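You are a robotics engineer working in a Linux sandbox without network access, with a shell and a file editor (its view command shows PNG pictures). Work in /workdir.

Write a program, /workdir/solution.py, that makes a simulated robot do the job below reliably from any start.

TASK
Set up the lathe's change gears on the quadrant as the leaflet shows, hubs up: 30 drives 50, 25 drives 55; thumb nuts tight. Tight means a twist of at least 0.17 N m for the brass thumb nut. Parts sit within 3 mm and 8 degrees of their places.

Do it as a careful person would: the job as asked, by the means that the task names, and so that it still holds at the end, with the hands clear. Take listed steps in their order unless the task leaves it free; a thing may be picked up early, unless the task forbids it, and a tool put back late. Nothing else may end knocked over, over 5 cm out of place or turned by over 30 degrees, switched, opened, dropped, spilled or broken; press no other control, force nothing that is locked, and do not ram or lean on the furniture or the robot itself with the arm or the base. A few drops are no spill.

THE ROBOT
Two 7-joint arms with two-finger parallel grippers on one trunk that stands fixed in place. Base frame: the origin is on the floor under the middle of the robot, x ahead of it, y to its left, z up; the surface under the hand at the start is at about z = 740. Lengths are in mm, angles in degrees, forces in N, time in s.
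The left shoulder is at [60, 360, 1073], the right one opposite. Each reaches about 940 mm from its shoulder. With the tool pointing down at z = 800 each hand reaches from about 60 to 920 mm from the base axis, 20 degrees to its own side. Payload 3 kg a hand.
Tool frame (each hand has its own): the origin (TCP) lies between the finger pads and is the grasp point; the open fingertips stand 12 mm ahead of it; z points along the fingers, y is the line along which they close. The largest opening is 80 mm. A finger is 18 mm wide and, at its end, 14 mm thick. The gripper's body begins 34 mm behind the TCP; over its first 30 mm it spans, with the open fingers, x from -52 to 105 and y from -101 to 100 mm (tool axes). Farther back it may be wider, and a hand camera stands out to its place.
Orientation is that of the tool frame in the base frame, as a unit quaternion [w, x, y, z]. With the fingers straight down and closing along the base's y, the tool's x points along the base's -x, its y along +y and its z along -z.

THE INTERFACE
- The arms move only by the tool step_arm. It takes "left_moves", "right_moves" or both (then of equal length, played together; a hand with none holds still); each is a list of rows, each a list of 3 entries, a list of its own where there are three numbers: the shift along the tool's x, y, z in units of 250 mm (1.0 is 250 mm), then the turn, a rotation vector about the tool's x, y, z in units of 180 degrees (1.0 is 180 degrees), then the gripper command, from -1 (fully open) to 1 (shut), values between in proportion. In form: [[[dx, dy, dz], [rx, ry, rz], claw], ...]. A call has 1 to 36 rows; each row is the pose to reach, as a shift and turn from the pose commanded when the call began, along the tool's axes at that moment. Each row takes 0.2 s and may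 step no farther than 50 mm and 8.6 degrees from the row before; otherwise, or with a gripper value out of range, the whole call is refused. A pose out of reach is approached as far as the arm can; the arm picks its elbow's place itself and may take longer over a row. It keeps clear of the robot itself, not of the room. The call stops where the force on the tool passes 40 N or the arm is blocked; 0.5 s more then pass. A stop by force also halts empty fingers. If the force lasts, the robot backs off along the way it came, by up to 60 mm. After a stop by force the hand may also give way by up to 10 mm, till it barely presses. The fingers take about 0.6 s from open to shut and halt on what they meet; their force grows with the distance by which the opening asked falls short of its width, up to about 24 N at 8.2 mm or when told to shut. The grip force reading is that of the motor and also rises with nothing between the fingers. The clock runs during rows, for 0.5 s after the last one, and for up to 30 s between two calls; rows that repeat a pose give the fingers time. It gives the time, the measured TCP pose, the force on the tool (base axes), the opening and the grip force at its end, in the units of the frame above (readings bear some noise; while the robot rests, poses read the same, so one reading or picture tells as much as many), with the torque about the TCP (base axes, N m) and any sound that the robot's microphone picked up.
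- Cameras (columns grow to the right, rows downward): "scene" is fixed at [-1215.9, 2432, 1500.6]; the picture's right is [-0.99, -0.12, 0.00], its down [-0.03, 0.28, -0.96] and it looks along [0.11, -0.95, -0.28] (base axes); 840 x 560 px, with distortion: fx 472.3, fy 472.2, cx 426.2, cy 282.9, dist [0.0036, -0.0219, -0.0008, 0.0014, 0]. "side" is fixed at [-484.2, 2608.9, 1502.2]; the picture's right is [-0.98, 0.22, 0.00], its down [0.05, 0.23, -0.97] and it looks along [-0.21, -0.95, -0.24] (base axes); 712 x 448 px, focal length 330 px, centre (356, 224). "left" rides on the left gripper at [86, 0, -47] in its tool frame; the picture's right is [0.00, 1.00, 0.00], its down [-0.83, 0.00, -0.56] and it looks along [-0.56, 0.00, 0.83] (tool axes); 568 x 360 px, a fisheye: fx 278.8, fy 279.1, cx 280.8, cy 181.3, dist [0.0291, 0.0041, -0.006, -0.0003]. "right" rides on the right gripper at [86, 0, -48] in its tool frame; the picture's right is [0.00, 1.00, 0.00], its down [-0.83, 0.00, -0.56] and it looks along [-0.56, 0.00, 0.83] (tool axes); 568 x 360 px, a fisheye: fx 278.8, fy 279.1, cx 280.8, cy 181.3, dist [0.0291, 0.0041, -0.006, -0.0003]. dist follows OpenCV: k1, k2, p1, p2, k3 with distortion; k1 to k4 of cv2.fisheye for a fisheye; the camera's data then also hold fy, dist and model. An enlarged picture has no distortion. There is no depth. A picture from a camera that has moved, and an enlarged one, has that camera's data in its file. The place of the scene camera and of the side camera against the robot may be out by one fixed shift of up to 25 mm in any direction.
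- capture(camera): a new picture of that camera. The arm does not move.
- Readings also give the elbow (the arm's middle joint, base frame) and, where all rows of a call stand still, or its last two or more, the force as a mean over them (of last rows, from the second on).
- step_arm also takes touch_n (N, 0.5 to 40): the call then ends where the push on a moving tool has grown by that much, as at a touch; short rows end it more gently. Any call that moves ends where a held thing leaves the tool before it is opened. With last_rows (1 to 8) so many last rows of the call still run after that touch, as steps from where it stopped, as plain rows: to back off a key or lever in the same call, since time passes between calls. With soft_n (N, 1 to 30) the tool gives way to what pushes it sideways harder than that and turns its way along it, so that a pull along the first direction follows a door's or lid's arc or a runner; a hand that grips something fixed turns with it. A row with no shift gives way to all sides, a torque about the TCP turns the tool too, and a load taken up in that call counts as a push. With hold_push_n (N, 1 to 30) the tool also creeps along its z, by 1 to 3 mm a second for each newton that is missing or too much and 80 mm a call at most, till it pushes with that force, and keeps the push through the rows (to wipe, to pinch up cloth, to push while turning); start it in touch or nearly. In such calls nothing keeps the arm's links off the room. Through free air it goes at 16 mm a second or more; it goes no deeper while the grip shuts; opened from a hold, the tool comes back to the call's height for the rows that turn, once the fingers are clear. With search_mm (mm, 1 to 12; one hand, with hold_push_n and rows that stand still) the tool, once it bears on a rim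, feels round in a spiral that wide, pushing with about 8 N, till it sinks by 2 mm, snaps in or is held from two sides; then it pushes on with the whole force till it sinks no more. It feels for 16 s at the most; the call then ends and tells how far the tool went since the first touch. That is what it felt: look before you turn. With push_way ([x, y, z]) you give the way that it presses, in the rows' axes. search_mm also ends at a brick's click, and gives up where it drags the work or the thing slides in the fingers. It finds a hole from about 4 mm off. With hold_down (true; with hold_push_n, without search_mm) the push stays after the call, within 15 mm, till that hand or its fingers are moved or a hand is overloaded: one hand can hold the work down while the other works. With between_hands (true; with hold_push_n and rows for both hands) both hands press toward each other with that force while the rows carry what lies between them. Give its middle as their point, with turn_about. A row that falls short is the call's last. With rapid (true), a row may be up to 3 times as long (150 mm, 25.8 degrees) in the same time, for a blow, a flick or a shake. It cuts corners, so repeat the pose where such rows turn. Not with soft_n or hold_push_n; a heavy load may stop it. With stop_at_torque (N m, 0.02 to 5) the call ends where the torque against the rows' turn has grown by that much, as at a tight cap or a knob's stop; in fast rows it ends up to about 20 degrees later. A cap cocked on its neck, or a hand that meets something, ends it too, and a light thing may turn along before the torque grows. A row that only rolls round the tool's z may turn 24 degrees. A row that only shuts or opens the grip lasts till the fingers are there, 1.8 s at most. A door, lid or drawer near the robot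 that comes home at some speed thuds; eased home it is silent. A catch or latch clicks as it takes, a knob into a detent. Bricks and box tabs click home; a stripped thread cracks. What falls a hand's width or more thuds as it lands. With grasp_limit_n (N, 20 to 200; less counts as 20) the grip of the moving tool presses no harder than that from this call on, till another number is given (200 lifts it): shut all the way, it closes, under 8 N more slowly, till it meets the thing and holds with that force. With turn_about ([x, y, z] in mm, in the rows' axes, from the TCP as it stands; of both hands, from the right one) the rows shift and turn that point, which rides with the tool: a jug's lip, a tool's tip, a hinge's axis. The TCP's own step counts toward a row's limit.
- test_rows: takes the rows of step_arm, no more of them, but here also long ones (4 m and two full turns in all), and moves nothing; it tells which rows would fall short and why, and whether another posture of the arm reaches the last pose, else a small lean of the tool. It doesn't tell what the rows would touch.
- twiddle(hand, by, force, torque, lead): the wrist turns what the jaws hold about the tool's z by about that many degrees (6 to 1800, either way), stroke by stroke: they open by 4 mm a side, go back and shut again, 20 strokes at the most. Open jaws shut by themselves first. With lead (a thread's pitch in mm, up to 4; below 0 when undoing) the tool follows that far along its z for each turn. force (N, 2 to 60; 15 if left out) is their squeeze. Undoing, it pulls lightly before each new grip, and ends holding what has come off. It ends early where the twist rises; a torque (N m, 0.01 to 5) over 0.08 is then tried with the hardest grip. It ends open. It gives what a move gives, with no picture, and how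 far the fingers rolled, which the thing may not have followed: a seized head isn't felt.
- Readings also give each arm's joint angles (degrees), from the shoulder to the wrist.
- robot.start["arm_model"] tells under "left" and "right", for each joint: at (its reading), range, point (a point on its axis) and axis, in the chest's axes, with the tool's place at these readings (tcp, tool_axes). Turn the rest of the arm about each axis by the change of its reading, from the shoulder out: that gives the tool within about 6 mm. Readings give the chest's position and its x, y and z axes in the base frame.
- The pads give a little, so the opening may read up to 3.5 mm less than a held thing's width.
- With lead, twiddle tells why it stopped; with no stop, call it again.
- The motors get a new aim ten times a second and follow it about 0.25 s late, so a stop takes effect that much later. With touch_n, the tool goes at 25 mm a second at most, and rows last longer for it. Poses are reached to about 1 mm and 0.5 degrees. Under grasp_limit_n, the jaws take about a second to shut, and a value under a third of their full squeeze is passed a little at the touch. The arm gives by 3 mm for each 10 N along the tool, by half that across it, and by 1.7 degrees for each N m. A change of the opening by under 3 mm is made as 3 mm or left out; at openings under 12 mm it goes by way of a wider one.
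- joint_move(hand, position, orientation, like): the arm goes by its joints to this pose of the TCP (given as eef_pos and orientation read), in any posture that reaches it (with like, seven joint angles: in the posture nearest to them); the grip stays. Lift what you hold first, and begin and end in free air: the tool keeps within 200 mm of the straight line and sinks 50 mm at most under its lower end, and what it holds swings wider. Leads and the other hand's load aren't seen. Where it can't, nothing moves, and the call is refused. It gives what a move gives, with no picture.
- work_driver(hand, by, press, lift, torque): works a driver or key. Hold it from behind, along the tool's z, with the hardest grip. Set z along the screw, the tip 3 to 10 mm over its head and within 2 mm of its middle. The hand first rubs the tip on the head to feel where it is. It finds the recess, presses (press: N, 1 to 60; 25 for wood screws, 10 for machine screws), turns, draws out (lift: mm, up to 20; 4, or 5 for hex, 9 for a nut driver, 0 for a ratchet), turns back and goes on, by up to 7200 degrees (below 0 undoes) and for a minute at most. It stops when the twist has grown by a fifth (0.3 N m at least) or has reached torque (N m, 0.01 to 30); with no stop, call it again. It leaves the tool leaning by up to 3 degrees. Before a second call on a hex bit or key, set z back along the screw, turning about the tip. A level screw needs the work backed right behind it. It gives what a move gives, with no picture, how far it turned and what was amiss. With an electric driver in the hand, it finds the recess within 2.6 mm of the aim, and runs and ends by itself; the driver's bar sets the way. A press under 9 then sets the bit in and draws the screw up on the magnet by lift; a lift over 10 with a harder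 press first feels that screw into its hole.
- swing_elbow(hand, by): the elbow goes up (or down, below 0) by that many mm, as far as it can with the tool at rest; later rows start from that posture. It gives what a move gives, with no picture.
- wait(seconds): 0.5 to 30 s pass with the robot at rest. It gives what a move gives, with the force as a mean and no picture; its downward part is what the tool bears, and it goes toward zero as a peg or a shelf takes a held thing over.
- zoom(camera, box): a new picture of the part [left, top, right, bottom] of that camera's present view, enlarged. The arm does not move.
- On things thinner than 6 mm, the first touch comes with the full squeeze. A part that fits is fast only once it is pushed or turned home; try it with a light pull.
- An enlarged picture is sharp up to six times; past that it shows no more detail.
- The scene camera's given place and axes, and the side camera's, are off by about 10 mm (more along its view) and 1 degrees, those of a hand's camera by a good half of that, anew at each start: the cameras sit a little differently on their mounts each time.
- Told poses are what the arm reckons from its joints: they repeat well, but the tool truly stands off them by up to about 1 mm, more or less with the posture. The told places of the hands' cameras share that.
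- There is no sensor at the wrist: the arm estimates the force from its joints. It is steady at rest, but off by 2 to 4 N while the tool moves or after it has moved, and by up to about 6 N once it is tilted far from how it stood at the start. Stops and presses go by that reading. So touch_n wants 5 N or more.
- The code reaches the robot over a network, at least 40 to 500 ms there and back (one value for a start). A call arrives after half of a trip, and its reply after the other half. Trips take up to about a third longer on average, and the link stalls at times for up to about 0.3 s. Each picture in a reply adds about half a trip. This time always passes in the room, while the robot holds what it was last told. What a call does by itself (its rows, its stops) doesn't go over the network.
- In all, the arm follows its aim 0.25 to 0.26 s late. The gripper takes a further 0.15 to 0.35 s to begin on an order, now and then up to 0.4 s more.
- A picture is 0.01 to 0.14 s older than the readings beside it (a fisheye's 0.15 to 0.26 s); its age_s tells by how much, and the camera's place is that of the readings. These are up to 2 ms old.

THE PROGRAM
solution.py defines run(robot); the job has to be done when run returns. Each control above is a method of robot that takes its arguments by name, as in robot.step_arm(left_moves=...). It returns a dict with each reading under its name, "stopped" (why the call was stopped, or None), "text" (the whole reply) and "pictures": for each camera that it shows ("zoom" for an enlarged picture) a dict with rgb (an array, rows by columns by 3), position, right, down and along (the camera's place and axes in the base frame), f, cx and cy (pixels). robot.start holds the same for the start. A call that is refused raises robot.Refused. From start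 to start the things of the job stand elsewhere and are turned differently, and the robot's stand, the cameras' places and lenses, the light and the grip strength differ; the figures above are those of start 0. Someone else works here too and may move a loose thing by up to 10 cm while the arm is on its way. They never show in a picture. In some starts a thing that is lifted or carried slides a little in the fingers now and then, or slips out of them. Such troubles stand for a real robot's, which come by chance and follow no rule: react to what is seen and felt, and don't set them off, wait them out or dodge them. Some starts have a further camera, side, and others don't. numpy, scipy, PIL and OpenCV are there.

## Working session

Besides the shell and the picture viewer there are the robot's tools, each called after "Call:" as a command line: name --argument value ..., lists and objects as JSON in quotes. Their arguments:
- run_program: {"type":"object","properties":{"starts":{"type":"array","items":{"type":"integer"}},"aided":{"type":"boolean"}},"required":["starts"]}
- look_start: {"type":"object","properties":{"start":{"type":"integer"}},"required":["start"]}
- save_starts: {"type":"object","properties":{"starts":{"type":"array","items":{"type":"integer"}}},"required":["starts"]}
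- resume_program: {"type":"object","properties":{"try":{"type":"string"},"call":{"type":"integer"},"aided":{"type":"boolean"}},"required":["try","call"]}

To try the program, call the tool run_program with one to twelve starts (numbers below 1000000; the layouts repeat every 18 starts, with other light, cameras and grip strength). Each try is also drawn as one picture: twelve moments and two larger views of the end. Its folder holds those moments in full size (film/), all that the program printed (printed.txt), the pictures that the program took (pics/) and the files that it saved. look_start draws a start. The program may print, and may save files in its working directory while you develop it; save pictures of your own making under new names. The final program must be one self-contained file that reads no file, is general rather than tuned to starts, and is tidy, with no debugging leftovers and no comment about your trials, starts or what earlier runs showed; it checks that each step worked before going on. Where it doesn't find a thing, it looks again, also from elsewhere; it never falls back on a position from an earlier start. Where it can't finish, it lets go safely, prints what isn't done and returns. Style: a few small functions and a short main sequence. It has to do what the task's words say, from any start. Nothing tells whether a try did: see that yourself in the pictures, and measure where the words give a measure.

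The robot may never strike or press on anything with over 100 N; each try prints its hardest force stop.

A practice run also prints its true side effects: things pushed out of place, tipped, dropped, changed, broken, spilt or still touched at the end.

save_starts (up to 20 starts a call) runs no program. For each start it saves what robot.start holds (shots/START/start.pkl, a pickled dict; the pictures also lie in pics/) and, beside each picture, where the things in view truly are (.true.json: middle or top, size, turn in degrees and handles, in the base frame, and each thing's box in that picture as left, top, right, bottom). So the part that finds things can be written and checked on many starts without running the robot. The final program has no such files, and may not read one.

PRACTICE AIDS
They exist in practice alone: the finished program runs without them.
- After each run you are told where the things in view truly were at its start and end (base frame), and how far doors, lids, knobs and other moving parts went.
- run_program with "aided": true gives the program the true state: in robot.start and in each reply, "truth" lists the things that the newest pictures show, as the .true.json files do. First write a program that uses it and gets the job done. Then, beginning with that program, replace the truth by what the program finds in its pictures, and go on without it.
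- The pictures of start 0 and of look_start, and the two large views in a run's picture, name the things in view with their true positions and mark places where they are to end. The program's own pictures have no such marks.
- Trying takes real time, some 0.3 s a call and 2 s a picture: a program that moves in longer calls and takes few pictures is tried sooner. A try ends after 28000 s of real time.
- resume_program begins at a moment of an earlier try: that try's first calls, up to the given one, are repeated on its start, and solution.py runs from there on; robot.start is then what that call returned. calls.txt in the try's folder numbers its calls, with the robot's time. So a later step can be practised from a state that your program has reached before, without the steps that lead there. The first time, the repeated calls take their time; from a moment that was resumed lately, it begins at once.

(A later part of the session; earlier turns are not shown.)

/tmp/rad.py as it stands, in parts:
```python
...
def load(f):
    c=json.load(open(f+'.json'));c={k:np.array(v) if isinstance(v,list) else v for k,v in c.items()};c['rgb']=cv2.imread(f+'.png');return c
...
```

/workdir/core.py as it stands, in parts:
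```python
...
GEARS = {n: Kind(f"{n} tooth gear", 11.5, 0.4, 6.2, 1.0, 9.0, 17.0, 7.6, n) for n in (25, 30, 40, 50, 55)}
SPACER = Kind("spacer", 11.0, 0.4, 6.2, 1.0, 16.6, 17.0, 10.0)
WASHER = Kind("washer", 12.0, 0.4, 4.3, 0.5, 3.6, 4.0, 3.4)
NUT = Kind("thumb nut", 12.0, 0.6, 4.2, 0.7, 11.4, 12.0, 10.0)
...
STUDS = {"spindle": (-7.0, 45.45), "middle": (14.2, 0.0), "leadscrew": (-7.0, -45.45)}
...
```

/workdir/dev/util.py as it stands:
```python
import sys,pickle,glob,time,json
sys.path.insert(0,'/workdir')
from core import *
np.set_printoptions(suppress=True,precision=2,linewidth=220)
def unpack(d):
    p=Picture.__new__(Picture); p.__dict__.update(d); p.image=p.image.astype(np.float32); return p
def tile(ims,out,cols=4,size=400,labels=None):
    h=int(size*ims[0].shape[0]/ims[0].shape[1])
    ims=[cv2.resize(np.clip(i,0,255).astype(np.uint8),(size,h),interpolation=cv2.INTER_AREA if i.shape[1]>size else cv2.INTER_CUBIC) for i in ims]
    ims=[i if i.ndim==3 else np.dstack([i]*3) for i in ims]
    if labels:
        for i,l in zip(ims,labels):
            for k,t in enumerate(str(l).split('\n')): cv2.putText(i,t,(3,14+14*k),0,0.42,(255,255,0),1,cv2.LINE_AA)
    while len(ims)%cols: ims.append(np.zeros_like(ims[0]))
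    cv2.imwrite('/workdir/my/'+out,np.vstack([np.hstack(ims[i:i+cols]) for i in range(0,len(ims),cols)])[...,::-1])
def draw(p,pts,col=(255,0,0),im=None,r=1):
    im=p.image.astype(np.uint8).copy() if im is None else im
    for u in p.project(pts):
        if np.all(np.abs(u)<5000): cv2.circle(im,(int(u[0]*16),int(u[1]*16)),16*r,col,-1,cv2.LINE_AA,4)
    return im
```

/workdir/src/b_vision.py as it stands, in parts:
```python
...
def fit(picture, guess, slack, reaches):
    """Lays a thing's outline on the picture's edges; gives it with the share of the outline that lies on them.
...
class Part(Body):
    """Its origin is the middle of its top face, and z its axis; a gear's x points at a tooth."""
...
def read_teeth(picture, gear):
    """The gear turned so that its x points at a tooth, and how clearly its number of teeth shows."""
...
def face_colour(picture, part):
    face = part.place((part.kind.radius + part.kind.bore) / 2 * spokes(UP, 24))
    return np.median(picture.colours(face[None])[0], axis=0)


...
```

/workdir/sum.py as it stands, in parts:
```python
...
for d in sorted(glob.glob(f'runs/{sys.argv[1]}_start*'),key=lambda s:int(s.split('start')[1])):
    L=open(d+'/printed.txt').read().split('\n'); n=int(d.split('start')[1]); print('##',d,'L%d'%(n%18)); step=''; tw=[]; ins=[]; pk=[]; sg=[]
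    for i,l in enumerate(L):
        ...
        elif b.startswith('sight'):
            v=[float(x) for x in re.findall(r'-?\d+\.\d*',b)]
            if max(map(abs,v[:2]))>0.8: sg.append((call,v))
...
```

View /workdir/my/a.png

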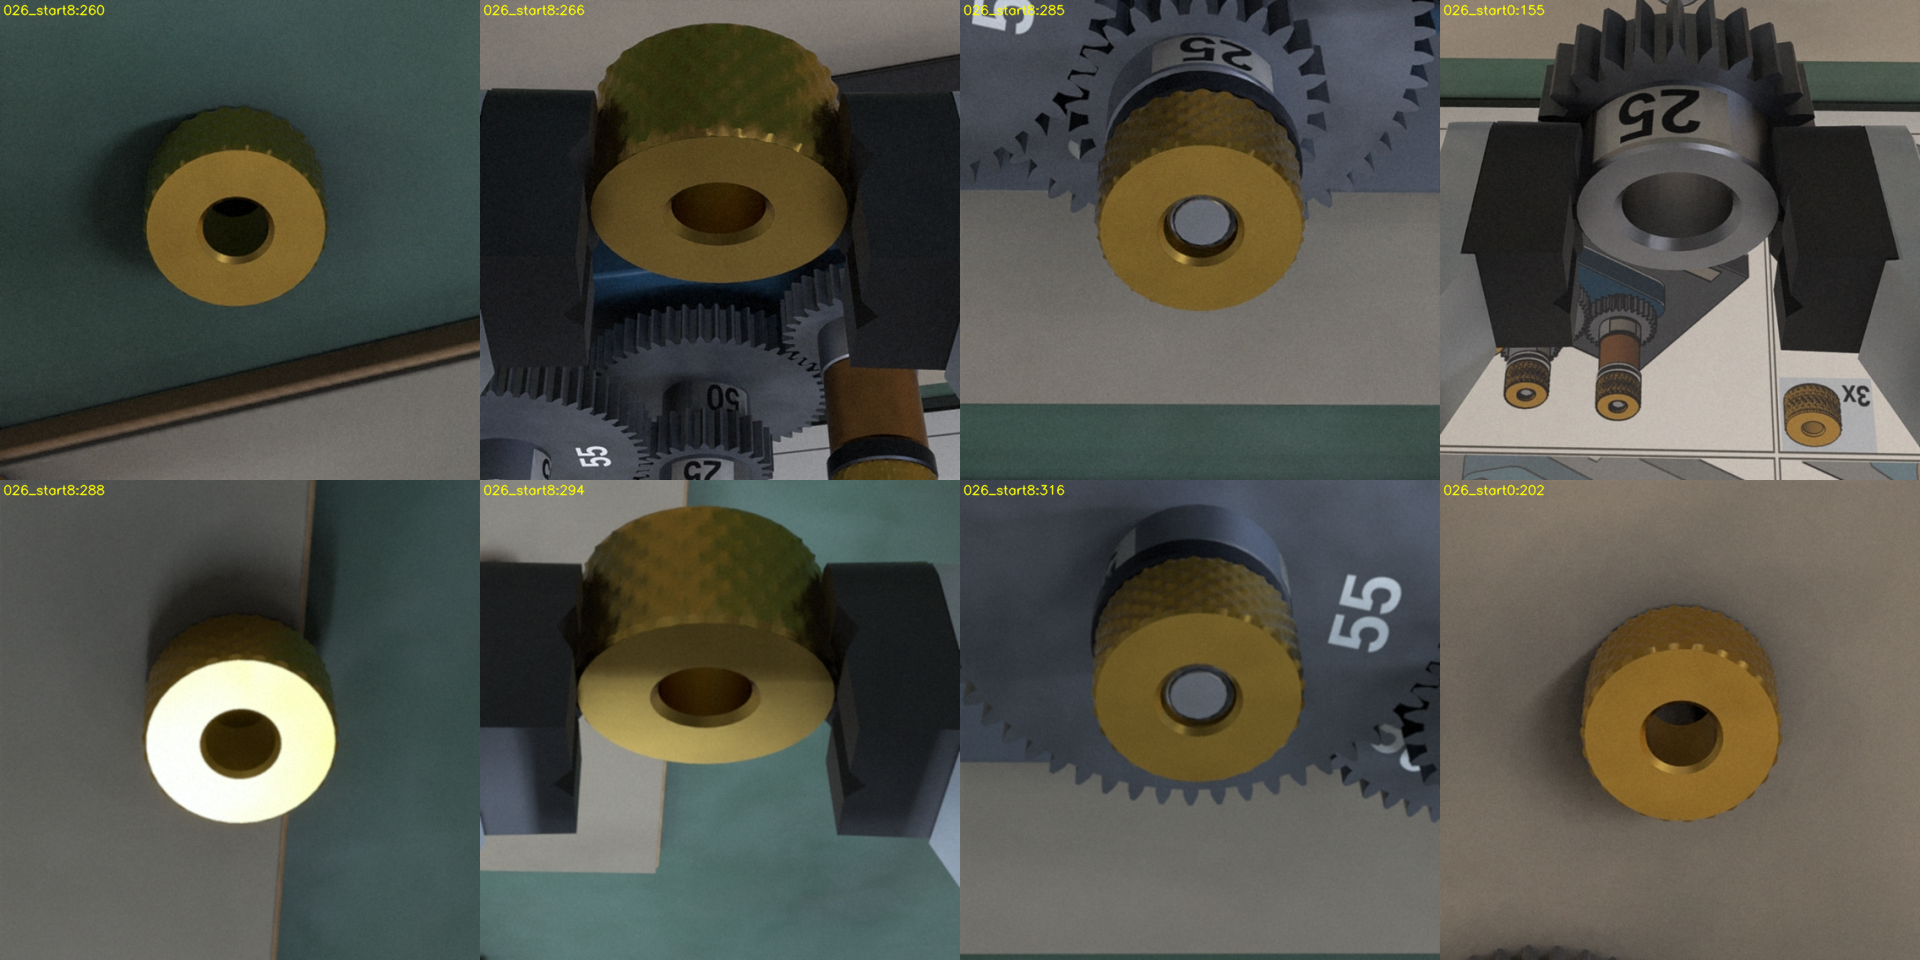

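```bash
cd /workdir
cat > solution.py <<'E'
def run(robot):
    o=robot.capture(camera='left')
    for q in o['truth']:
        if 'nut' in q['name']: print(q)
E
```

```text
(no output)
```

Call:
resume_program --try "026_start8" --call 269 --aided true

```text
start 8: the program ran to its end; ended at 707 s after 1 calls; force stops 0; side effects: gears nut0 is still touched; picture: runs/027_start8/film.png
truly, at the start (base frame, mm): twenty five tooth gear middle [777.0, -125.0, 757.0], turned 101.0 degrees; thirty tooth gear middle [739.0, 266.0, 757.0], turned -165.0 degrees; fifty tooth gear middle [720.0, 358.0, 757.0], turned 103.0 degrees; fifty five tooth gear middle [769.0, -253.0, 757.0], turned 167.0 degrees; bronze spacer middle [781.0, 105.0, 757.0], turned 77.0 degrees; bronze spacer middle [634.0, 359.0, 757.0], turned 103.0 degrees; black stud washer middle [585.0, 260.0, 759.0], turned -90.0 degrees; black stud washer middle [585.0, 200.0, 759.0], turned -90.0 degrees; black stud washer middle [585.0, 140.0, 759.0], turned -90.0 degrees; brass thumb nut middle [542.0, 112.0, 755.0], turned 119.0 degrees; brass thumb nut middle [506.0, -70.0, 746.0], turned -43.0 degrees; brass thumb nut middle [543.0, 56.0, 755.0], turned 40.0 degrees; forty tooth gear middle [645.0, -195.0, 757.0], turned -90.0 degrees; gear quadrant middle [690.0, 55.0, 790.0], turned -90.0 degrees; gear kit board middle [670.0, 55.0, 751.0], turned -90.0 degrees
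truly, at the end (base frame, mm): twenty five tooth gear middle [704.0, 55.0, 806.0], turned 79.0 degrees; thirty tooth gear middle [683.0, 101.0, 789.0], turned -158.0 degrees; fifty tooth gear middle [704.0, 55.0, 789.0], turned 52.0 degrees; fifty five tooth gear middle [683.0, 10.0, 806.0], turned 170.0 degrees; bronze spacer middle [683.0, 101.0, 806.0], turned 97.0 degrees; black stud washer middle [683.0, 9.0, 817.0], turned -74.0 degrees; black stud washer middle [704.0, 55.0, 817.0], turned -74.0 degrees; black stud washer middle [683.0, 101.0, 817.0], turned -139.0 degrees; brass thumb nut middle [704.0, 55.0, 856.0], turned 76.0 degrees; brass thumb nut middle [683.0, 101.0, 825.0], turned -69.0 degrees; brass thumb nut middle [543.0, 56.0, 755.0], turned 40.0 degrees; gear quadrant middle [690.0, 55.0, 790.0], turned -90.0 degrees; gear kit board middle [670.0, 55.0, 751.0], turned -90.0 degrees; gear leaflet middle [928.0, 18.0, 873.0], turned -90.0 degrees; forty tooth gear middle [645.0, -195.0, 757.0], turned -90.0 degrees
{'name': 'brass thumb nut', 'centre': [704.0, 55.0, 856.0], 'size': [24.0, 24.0, 12.0], 'yaw': 76.0, 'tilt': 179, 'foot_top_z': [849.0, 862.0]}
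{'name': 'brass thumb nut', 'centre': [683.0, 101.0, 825.0], 'size': [24.0, 24.0, 12.0], 'yaw': -69.0, 'tilt': 0, 'foot_top_z': [819.0, 831.0]}
{'name': 'brass thumb nut', 'centre': [543.0, 56.0, 755.0], 'size': [24.0, 24.0, 12.0], 'yaw': 40.0, 'tilt': 0, 'foot_top_z': [749.0, 761.0]}
```

```bash
cd /workdir
cat > dev/v7.py <<'E'
from util import *
import re
A=[]
for d in glob.glob('/workdir/runs/02[26]_start*'):
    c=None
    for l in open(d+'/printed.txt'):
        if 'STEP' in l: stud=l.split()[-1]; c=None
        if '] sight' in l:
            v=[float(x) for x in re.findall(r'-?\d+\.\d*',l)]; s=np.array(STUDS[stud]); c=np.array(v[:2])+np.radians(v[3])*np.array([-s[1],s[0]])
        elif '] feel' in l and c is not None:
            o=[float(x) for x in re.findall(r'-?\d+\.\d*',l.split('off')[1])]; A.append([*c,*o[:2],*o[3:5]]); c=None
A=np.array(A); print(len(A),A.mean(0),A.std(0))
for k in (0,1): print(np.polyfit(A[:,k],A[:,2+k],1),np.polyfit(A[:,k],A[:,4+k],1))
K={k.name:k for k in (*GEARS.values(),SPACER,WASHER,NUT)}
R={}
for f in glob.glob('/workdir/runs/02[26]_start*/p*_fit.pkl'):
    d,e=pickle.load(open(f,'rb'))
    if e[3] is None: continue
    p=unpack(d); part=Part(*e[3],K[e[1]]); c=face_colour(p,part); m=np.median(p.image.sum(-1))
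    ctx='table' if part.origin[2]<775 else 'stud' if part.origin[2]<840 else 'hand'
    R.setdefault((e[1][-6:],ctx),[]).append((c.sum()/m,(c[0]-5)/c[2],c[:2].max()))
for k,v in sorted(R.items()): v=np.array(v); print(k,len(v),'rel',np.percentile(v[:,0],[0,10,90,100]),'warm',np.percentile(v[:,1],[0,10,90,100]),'max',v[:,2].max().round())
d,e=pickle.load(open('/workdir/runs/026_start0/p155_fit.pkl','rb')); p=unpack(d)
for g in e[0]:
    f,s=fit(p,Part(*g,GEARS[25]),(3,3,6,8,8,1),(1.2,.8,.5,.3,.2)); print(s,[round(read_teeth(p,replace(f,kind=k))[1],2) for k in GEARS.values()])
E
cd dev; python3 v7.py
```

```text
122 [ 0.04 -0.06  0.17  0.   -0.44  0.08] [0.29 0.2  0.28 0.24 1.72 1.32]
[-0.11  0.18] [ 0.62 -0.47]
[-0.12 -0.  ] [-0.41  0.05]
('h gear', 'hand') 83 rel [0.89 0.97 1.28 1.63] warm [0.74 0.78 1.04 1.14] max 110.0
('h gear', 'stud') 40 rel [1.19 1.25 1.37 1.4 ] warm [0.75 0.8  1.06 1.12] max 136.0
('h gear', 'table') 43 rel [1.04 1.14 1.53 2.54] warm [0.76 0.8  1.05 1.1 ] max 237.0
('mb nut', 'hand') 62 rel [0.94 1.06 1.71 1.98] warm [1.95 2.26 3.2  3.54] max 138.0
('mb nut', 'stud') 30 rel [0.98 1.   1.07 1.18] warm [2.51 2.63 3.71 3.86] max 156.0
('mb nut', 'table') 33 rel [0.91 0.95 2.48 3.17] warm [0.94 1.94 3.49 4.01] max 255.0
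('spacer', 'hand') 40 rel [1.02 1.05 1.27 1.41] warm [1.97 2.09 2.79 2.98] max 108.0
('spacer', 'stud') 20 rel [0.8  0.82 1.09 1.12] warm [1.84 2.11 2.84 2.98] max 125.0
('spacer', 'table') 21 rel [0.74 0.76 0.97 1.17] warm [2.08 2.31 2.99 3.02] max 131.0
('washer', 'hand') 61 rel [0.25 0.32 0.62 0.74] warm [0.51 0.58 0.94 0.98] max 36.0
('washer', 'stud') 32 rel [0.31 0.32 0.35 1.22] warm [0.52 0.56 0.91 1.08] max 140.0
('washer', 'table') 32 rel [0.28 0.29 0.48 0.69] warm [0.58 0.62 0.91 0.92] max 49.0
0.9177215189873418 [np.float32(0.11), np.float32(0.04), np.float32(0.07), np.float32(0.04), np.float32(0.05)]
0.9177215189873418 [np.float32(0.11), np.float32(0.04), np.float32(0.06), np.float32(0.04), np.float32(0.05)]
0.9177215189873418 [np.float32(0.11), np.float32(0.04), np.float32(0.07), np.float32(0.04), np.float32(0.05)]
0.9177215189873418 [np.float32(0.11), np.float32(0.04), np.float32(0.07), np.float32(0.04), np.float32(0.05)]
```

```bash
cd /workdir && cat build.sh resume.sh && wc -l src/*.py && cat src/a_head.py
```

```text
#!/bin/bash
cd /workdir; cat src/*.py > core.py; cat core.py $1 > solution.py; python3 -c "import ast;ast.parse(open('solution.py').read())"
#!/bin/bash
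# resume.sh RUN_DIR CALL : builds a solution.py that goes on from that state
cd /workdir
python3 - "$1" "$2" <<'P' > dev/_tail.py
import sys,base64,zlib
b=base64.b64encode(zlib.compress(open(f"runs/{sys.argv[1]}/state{int(sys.argv[2]):03d}.pkl",'rb').read())).decode()
print(open('dev/log.py').read())
print(f"def run(robot):\n    _S['n']={int(sys.argv[2])}; r=_R(robot); work(_restore(r,'{b}')); _p('END')")
P
./build.sh dev/_tail.py
  108 src/a_head.py
  293 src/b_vision.py
  176 src/c_hand.py
  180 src/d_bench.py
  235 src/e_job.py
  992 total
"""Sets up a lathe's change gears on the quadrant, in the order of the leaflet.

Lengths are in mm and angles in degrees, in the robot's base frame unless said otherwise.
"""
from dataclasses import dataclass, replace

import cv2
import numpy as np
from scipy.ndimage import maximum_filter, uniform_filter1d
from scipy.optimize import least_squares
from scipy.spatial.transform import Rotation

UP = np.array([0.0, 0.0, 1.0])
BENCH_Z = 740.0


@dataclass(frozen=True)
class Kind:
    """A ring-shaped part; the pads reach `grip` down its wall. A gear's radius and wall are those of its hub."""
    name: str
    radius: float
    bevel: float
    bore: float
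    bore_bevel: float
    wall: float
    height: float
    grip: float
    teeth: int = 0

    @property
    def outer(self):
        return MODULE * (self.teeth / 2 + 1) if self.teeth else self.radius


MODULE = 1.25
GEARS = {n: Kind(f"{n} tooth gear", 11.5, 0.4, 6.2, 1.0, 9.0, 17.0, 7.6, n) for n in (25, 30, 40, 50, 55)}
SPACER = Kind("spacer", 11.0, 0.4, 6.2, 1.0, 16.6, 17.0, 10.0)
WASHER = Kind("washer", 12.0, 0.4, 4.3, 0.5, 3.6, 4.0, 3.4)
NUT = Kind("thumb nut", 12.0, 0.6, 4.2, 0.7, 11.4, 12.0, 10.0)
NUT_LEAD = 1.25
SNUG, TIGHT, HARD = 0.1, 0.18, 0.27  # twists in N m

# The quadrant, measured from the middle of its plate's face; x points away from the labels.
STUDS = {"spindle": (-7.0, 45.45), "middle": (14.2, 0.0), "leadscrew": (-7.0, -45.45)}
PLATE = (55.0, 100.0)
LABELS = [(-44.7, 57.0), (-44.7, -57.0)]
LABEL = (5.5, 28.0)
COLLAR_Z, COLLAR_RADIUS = 17.2, 9.75
STUD_Z, STUD_FACE = 67.4, 3.12
ARM_Z = 11.0
BOARD_X, BOARD_Y, BOARD_Z = (-155.0, 115.0), (-320.0, 320.0), -14.2
PEGS = [(-105.0, y, -1.0) for y in (85.0, 145.0, 205.0)]
LEAFLET_X, LEAFLET_LEAN = 130.0, 0.7
CLOTH_Z = BENCH_Z + 80

STEPS = [(GEARS[30], "spindle"), (SPACER, "leadscrew"), (GEARS[50], "middle"),
         (SPACER, "spindle"), (GEARS[25], "middle"), (GEARS[55], "leadscrew")]
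STEPS += [(kind, stud) for kind in (WASHER, NUT) for stud in STUDS]
MESHES_WITH = {GEARS[50]: (GEARS[30], "spindle"), GEARS[55]: (GEARS[25], "middle")}


class Setback(Exception):
    """A step went wrong and may be tried again."""


class Lost(Setback):
    """A part is not where it should be, but can't be far from the given place."""

    def __init__(self, message, place):
        super().__init__(message)
        self.place = place


# ---------------------------------------------------------------- geometry

def unit(v):
    return v / np.linalg.norm(v, axis=-1, keepdims=True)


def turn(vector):
    return Rotation.from_rotvec(vector, degrees=True).as_matrix()


def angle_between(a, b):
    return np.degrees(np.arccos(np.clip(unit(a) @ unit(b), -1, 1)))


def heading(v):
    return np.degrees(np.arctan2(v[1], v[0]))


def across(axis):
    """Two unit vectors square to the axis; for an upright axis, the base's x and y."""
    first = unit(np.cross([0, 1, 0] if abs(axis[1]) < 0.9 else [1, 0, 0], axis))
    return first, np.cross(axis, first)


def spokes(axis, count):
    first, second = across(axis)
    angles = np.arange(count)[:, None] * 2 * np.pi / count
    return np.cos(angles) * first + np.sin(angles) * second


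def attitude(yaw, pitch=0.0):
    """Tool axes with the fingers down; a positive pitch raises the camera's side."""
    return turn([0, 0, yaw]) @ np.diag([-1.0, 1.0, -1.0]) @ turn([0, pitch, 0])
```

```bash
cd /workdir && cat src/b_vision.py
```

```text
# ---------------------------------------------------------------- pictures and edges

class Picture:
    """A picture that is read at points in space, whatever its lens."""

    def __init__(self, raw, origin, axes):
        self.image = raw["rgb"].astype(np.float32)
        self.origin, self.axes = origin, axes
        self.focal = np.array([raw["f"], raw.get("fy", raw["f"])])
        self.centre = np.array([raw["cx"], raw["cy"]])
        self.fisheye = raw["dist"] if raw.get("model") == "fisheye" else None

    def project(self, points):
        local = (points - self.origin) @ self.axes
        if self.fisheye is None:
            return self.centre + self.focal * local[..., :2] / np.maximum(local[..., 2:], 1e-3)
        side = np.linalg.norm(local[..., :2], axis=-1, keepdims=True) + 1e-9
        theta = np.arctan2(side, local[..., 2:])
        bent = theta * (1 + sum(k * theta ** (2 * i + 2) for i, k in enumerate(self.fisheye)))
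        return self.centre + self.focal * local[..., :2] * bent / side

    def shows(self, points):
        pixels = self.project(points)
        inside = np.all((pixels > 2) & (pixels < np.array(self.image.shape[1::-1]) - 3), axis=-1)
        if self.fisheye is not None:
            inside &= unit(points - self.origin) @ self.axes[:, 2] > 0.53
        return inside

    def grain(self, point):
        """The size of a pixel at that point."""
        local = (point - self.origin) @ self.axes
        return (local[2] if self.fisheye is None else np.linalg.norm(local)) / self.focal[0]

    def colours(self, grid, blur=0.7):
        pixels = self.project(grid).astype(np.float32)
        image = cv2.GaussianBlur(self.image, (0, 0), blur)
        return cv2.remap(image, pixels[..., 0], pixels[..., 1], cv2.INTER_CUBIC,
                         borderMode=cv2.BORDER_REPLICATE).clip(0, 255)


def sweep(picture, things, reach, cell):
    """Slides each thing across the line of sight; gives them where they match the edges best, the best first."""
    centre = things[0].origin
    sight = unit(centre - picture.origin)
    plane = np.array(across(sight))
    depth = np.linalg.norm(centre - picture.origin)

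    def flat(points):
        rays = points - picture.origin
        return (rays * depth / (rays @ sight)[:, None]) @ plane.T

    outlines = [thing.outline(picture) for thing in things]
    size = int(max(np.abs(flat(points)).max() for points, _ in outlines) / cell) + 2
    margin = int(reach / cell)
    steps = np.arange(-size - margin, size + margin + 1) * cell
    grid = centre + steps[None, :, None] * plane[0] + steps[:, None, None] * plane[1]
    patch = np.sqrt(picture.colours(grid, max(0.7, 0.6 * cell / picture.grain(centre))) + 10)
    dx, dy = cv2.Sobel(patch, -1, 1, 0), cv2.Sobel(patch, -1, 0, 1)
    xx, yy, xy = (dx * dx).sum(-1), (dy * dy).sum(-1), (dx * dy).sum(-1)
    weight = picture.shows(grid) / (xx + yy + 4 * np.median(xx + yy) + 0.3)
    edges = cv2.GaussianBlur(np.dstack([(yy - xx) * weight, -2 * xy * weight]).astype(np.float32), (0, 0), 0.8)
    matches = []
    for thing, (points, tangents) in zip(things, outlines):
        at = flat(points)
        way = unit(flat(points + 0.01 * tangents) - at)
        cells = np.rint(at / cell).astype(int) + size
        template = np.zeros((2 * size + 1, 2 * size + 1, 2), np.float32)
        np.add.at(template, (cells[:, 1], cells[:, 0]),
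                  np.stack([way[:, 0] ** 2 - way[:, 1] ** 2, 2 * way[:, 0] * way[:, 1]], -1))
        _, score, _, best = cv2.minMaxLoc(cv2.matchTemplate(edges, template, cv2.TM_CCORR))
        shift = (np.array(best) - margin) * cell @ plane
        matches.append((score / np.sqrt(len(points)), replace(thing, origin=thing.origin + shift)))
    return [thing for _, thing in sorted(matches, key=lambda match: -match[0])]


def find_edges(picture, points, tangents, reach):
    """The edge beside each outline point, as the normal of its plane through the camera; zero where there is none."""
    grain = picture.grain(points.mean(0))
    normals = unit(np.cross(points - picture.origin, tangents))
    count = int(max(reach / grain, 1.5) * 3) + 1
    offsets = np.arange(-count, count + 1) * grain / 3
    line = points[:, None] + offsets[None, :, None] * normals[:, None]
    strip = np.concatenate([line + k * grain * tangents[:, None] for k in (-2, -1, 0, 1, 2)])
    profile = np.sqrt(picture.colours(strip) + 10).reshape(5, *line.shape).mean(0)
    slope = np.linalg.norm(np.gradient(profile, axis=1), axis=-1) * 3
    inner = slope[:, 1:-1]
    peaks = np.where((inner >= slope[:, :-2]) & (inner > slope[:, 2:]), inner, 0)
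    best = (np.sqrt(peaks) * np.exp(-(offsets[1:-1] / offsets[-1]) ** 2)).argmax(1)
    rows = np.arange(len(points))
    found = (peaks[rows, best] > 0.12) & picture.shows(points)
    return unit(np.cross(line[rows, best + 1] - picture.origin, tangents)) * found[:, None]


def fit(picture, guess, slack, reaches):
    """Lays a thing's outline on the picture's edges; gives it with the share of the outline that lies on them.

    Its shift and turn from the guess, in its own axes, are held loosely to within the slack.
    """
    change, slack = np.zeros(6), np.array(slack, float)
    grain = picture.grain(guess.origin)
    for reach in reaches:
        thing = guess.moved(change)
        points, tangents = thing.outline(picture)
        local = thing.local(points)
        normals = find_edges(picture, points, tangents, reach)
        scale = max(reach / 4, grain / 2)

        def gaps(trial):
            return ((guess.moved(trial).place(local) - picture.origin) * normals).sum(1)

        def misfit(trial):
            scaled = gaps(trial) / scale
            return np.r_[np.sign(scaled) * np.sqrt(np.log1p(scaled ** 2)), trial / slack]

        change = least_squares(misfit, change, x_scale=slack, max_nfev=12).x
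    return guess.moved(change), np.mean(normals.any(1) & (np.abs(gaps(change)) < max(0.12, 0.8 * grain)))


# ---------------------------------------------------------------- the quadrant and the parts

@dataclass(eq=False)
class Body:
    origin: np.ndarray
    axes: np.ndarray

    def place(self, local):
        return self.origin + np.asarray(local, float) @ self.axes.T

    def local(self, points):
        return (points - self.origin) @ self.axes

    def carry(self, thing):
        """A thing given in this body's frame, in the base frame."""
        return replace(thing, origin=self.place(thing.origin), axes=self.axes @ thing.axes)

    def adopt(self, thing):
        """A thing given in the base frame, in this body's frame."""
        return replace(thing, origin=self.local(thing.origin), axes=self.axes.T @ thing.axes)

    def moved(self, change):
        return replace(self, origin=self.place(change[:3]), axes=self.axes @ turn(change[3:]))

    def outline(self, picture):
        """Points on the edges that this camera should see, and the edges' directions there."""
        points, tangents = (np.vstack(column) for column in zip(*self.edges(self.local(picture.origin))))
        return self.place(points), tangents @ self.axes.T


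@dataclass(eq=False)
class Quadrant(Body):
    bare: bool = True

    def levelled(self):
        return replace(self, axes=turn([0, 0, heading(self.axes[:, 0])]))

    def stud(self, name, height=STUD_Z):
        return self.place([*STUDS[name], height])

    def edges(self, eye):
        """The labels' borders and the studs' ends; while the studs are bare, their collars too."""
        for middle in LABELS:
            for along, count in ((0, 6), (1, 20)):
                for side in (-1, 1):
                    edge = np.full((count, 2), float(side))
                    edge[:, along] = np.linspace(-0.85, 0.85, count)
                    yield np.c_[middle + edge * LABEL, np.zeros(count)], np.tile(np.eye(3)[along], (count, 1))
        for radius, height, count in [(STUD_FACE, STUD_Z, 12)] + [(COLLAR_RADIUS, COLLAR_Z, 24)] * self.bare:
            for stud in STUDS.values():
                yield [*stud, height] + radius * spokes(UP, count), np.cross(UP, spokes(UP, count))


@dataclass(eq=False)
class Part(Body):
    """Its origin is the middle of its top face, and z its axis; a gear's x points at a tooth."""
    kind: Kind

    @property
    def axis(self):
        return self.axes[:, 2]

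    @property
    def foot(self):
        return self.origin - self.kind.height * self.axis

    def edges(self, eye):
        kind, out = self.kind, spokes(UP, 40)
        rings = [(kind.radius - kind.bevel, 0, UP), (kind.radius, kind.bevel, out + UP),
                 (kind.bore + kind.bore_bevel, 0, UP), (kind.bore, kind.bore_bevel, UP - out),
                 (kind.radius, kind.wall, out)]
        for radius, depth, normal in rings:
            points = radius * out - depth * UP
            seen = (unit(eye - points) * unit(normal)).sum(1) > 0.1
            yield points[seen], np.cross(UP, out[seen])
        count = int(kind.wall * np.linalg.norm(unit(eye)[:2]) / 1.5)
        for side in (-1, 1):
            angle = np.arctan2(eye[1], eye[0]) + side * np.arccos(min(1, kind.radius / np.hypot(*eye[:2])))
            depths = (np.arange(count)[:, None] + 0.5) * kind.wall / max(count, 1)
            yield kind.radius * np.array([np.cos(angle), np.sin(angle), 0]) - depths * UP, np.tile(UP, (count, 1))


def fit_quadrant(picture, guess, reach, yaws=(0,)):
    """The quadrant near the guess, and the share of its outline that was seen."""
    sight = unit(guess.origin - picture.origin) @ guess.axes
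    depths = (0, -5, 5, -10, 10, -15, 15) if len(yaws) == 1 and reach > 10 else (0,)
    trials = [guess.moved([*(depth * sight), 0, 0, yaw]) for yaw in yaws for depth in depths]
    return fit(picture, sweep(picture, trials, reach, 1.0)[0], (5, 5, 8, 1, 1, 2), (2.5, 2, 1.5, 1, 0.7, 0.5))


def read_teeth(picture, gear):
    """The gear turned so that its x points at a tooth, and how clearly its number of teeth shows."""
    teeth = gear.kind.teeth
    out = spokes(UP, 12 * teeth)
    radii = MODULE * (teeth / 2 + np.array([-1.9, -0.6, -0.3, 0, 0.3]))
    rings = gear.place(radii[:, None, None] * out - gear.kind.wall * UP)
    colours = np.sqrt(picture.colours(rings) + 10)
    unlike_disc = np.tanh(np.linalg.norm(colours[1:] - colours[0], axis=-1)).mean(0)
    ripple = (unlike_disc - uniform_filter1d(unlike_disc, 12, mode="wrap")) * picture.shows(rings[-1])
    wave = -np.fft.rfft(ripple)[teeth] / len(ripple)
    return gear.moved([0, 0, 0, 0, 0, -np.angle(wave, deg=True) / teeth]), abs(wave) / (ripple.std() + 0.02)


def face_colour(picture, part):
    face = part.place((part.kind.radius + part.kind.bore) / 2 * spokes(UP, 24))
    return np.median(picture.colours(face[None])[0], axis=0)


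def looks_like(picture, part):
    """Whether the face has its kind's colour, unless glare hides that: only bronze and brass are warm."""
    red, green, blue = face_colour(picture, part)
    return max(red, green) > 190 or (red > 1.45 * blue + 5) == (part.kind in (SPACER, NUT))


def fit_part(picture, guesses, slack):
    """The part that is seen at one of the guesses, or None; and the share of its outline that was seen."""
    fits = [fit(picture, guess, slack, (1.2, 0.8, 0.5, 0.3, 0.2)) for guess in guesses]
    part, share = max(fits, key=lambda pair: pair[1])
    if part.kind.teeth:
        part, clearness = max((read_teeth(picture, replace(part, kind=gear)) for gear in GEARS.values()),
                              key=lambda reading: reading[1])
        share *= clearness > 0.15
    return (part, share) if share > 0.45 and looks_like(picture, part) else (None, 0.0)


def find_part(picture, guesses, reach):
    """As fit_part, for a part that is at the first guess or within that reach of any."""
    return fit_part(picture, [guesses[0], *sweep(picture, guesses, reach, 0.5)[:3]], (3, 3, 6, 8, 8, 1))


def leanings(picture, origin, kind):
    """Guesses at a part that leans in any way which shows the camera its face."""
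    leans = [turn(tilt * way) for tilt in range(0, 55, 9) for way in spokes(UP, max(1, round(tilt / 1.6)))]
    return [Part(origin, axes, kind) for axes in leans if angle_between(axes[:, 2], picture.origin - origin) < 70]


def identify(picture, spot):
    """The part whose face is near that spot, or None."""
    fits = [find_part(picture, leanings(picture, spot, kind), 10) for kind in (GEARS[40], SPACER, WASHER, NUT)]
    part, share = max(fits, key=lambda pair: pair[1])
    return part if share > 0.55 else None


def ground_grid(centre, half, height, cell):
    x, y = (np.arange(-h, h + cell / 2, cell) + c for c, h in zip(centre, half))
    return np.stack([*np.meshgrid(x, y, indexing="ij"), np.full((len(x), len(y)), height)], -1)


def blue_spots(picture, count=3):
    """The bluest places on the bench: where the quadrant's painted arm may be."""
    grid = ground_grid((650, 0), (350, 600), BENCH_Z + 35, 3)
    red, green, blue = np.log(picture.colours(grid, 1.0) + 10).transpose(2, 0, 1)
    tint = np.minimum(2.5 * (blue - green), blue - red)
    tint = cv2.GaussianBlur(np.where(picture.shows(grid), tint, -0.5), (0, 0), 4)
    for _ in range(count):
        spot = grid[np.unravel_index(tint.argmax(), tint.shape)]
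        yield spot
        tint[np.linalg.norm(grid - spot, axis=-1) < 90] = -1


def bores(picture, grid, least):
    """Spots that differ from their surroundings on all sides, as a bore does from its face; the clearest first."""
    middle, *around = (np.sqrt(picture.colours(grid + 9 * way, 1.0) + 10) for way in [0, *spokes(UP, 12)])
    contrast = np.linalg.norm(around - middle, axis=-1).min(0) * picture.shows(grid)
    peaks = (contrast == maximum_filter(contrast, 15)) & (contrast > least)
    return grid[peaks][np.argsort(-contrast[peaks])]


def cloth(picture, grid):
    """Where something yellow lies that is too large for a part: the duster."""
    red, green, blue = picture.colours(grid).transpose(2, 0, 1)
    yellow = (np.minimum(red, green) > 2 * blue) & picture.shows(grid)
    return cv2.morphologyEx(yellow.astype(np.uint8), cv2.MORPH_OPEN, np.ones((22, 22))) > 0
```

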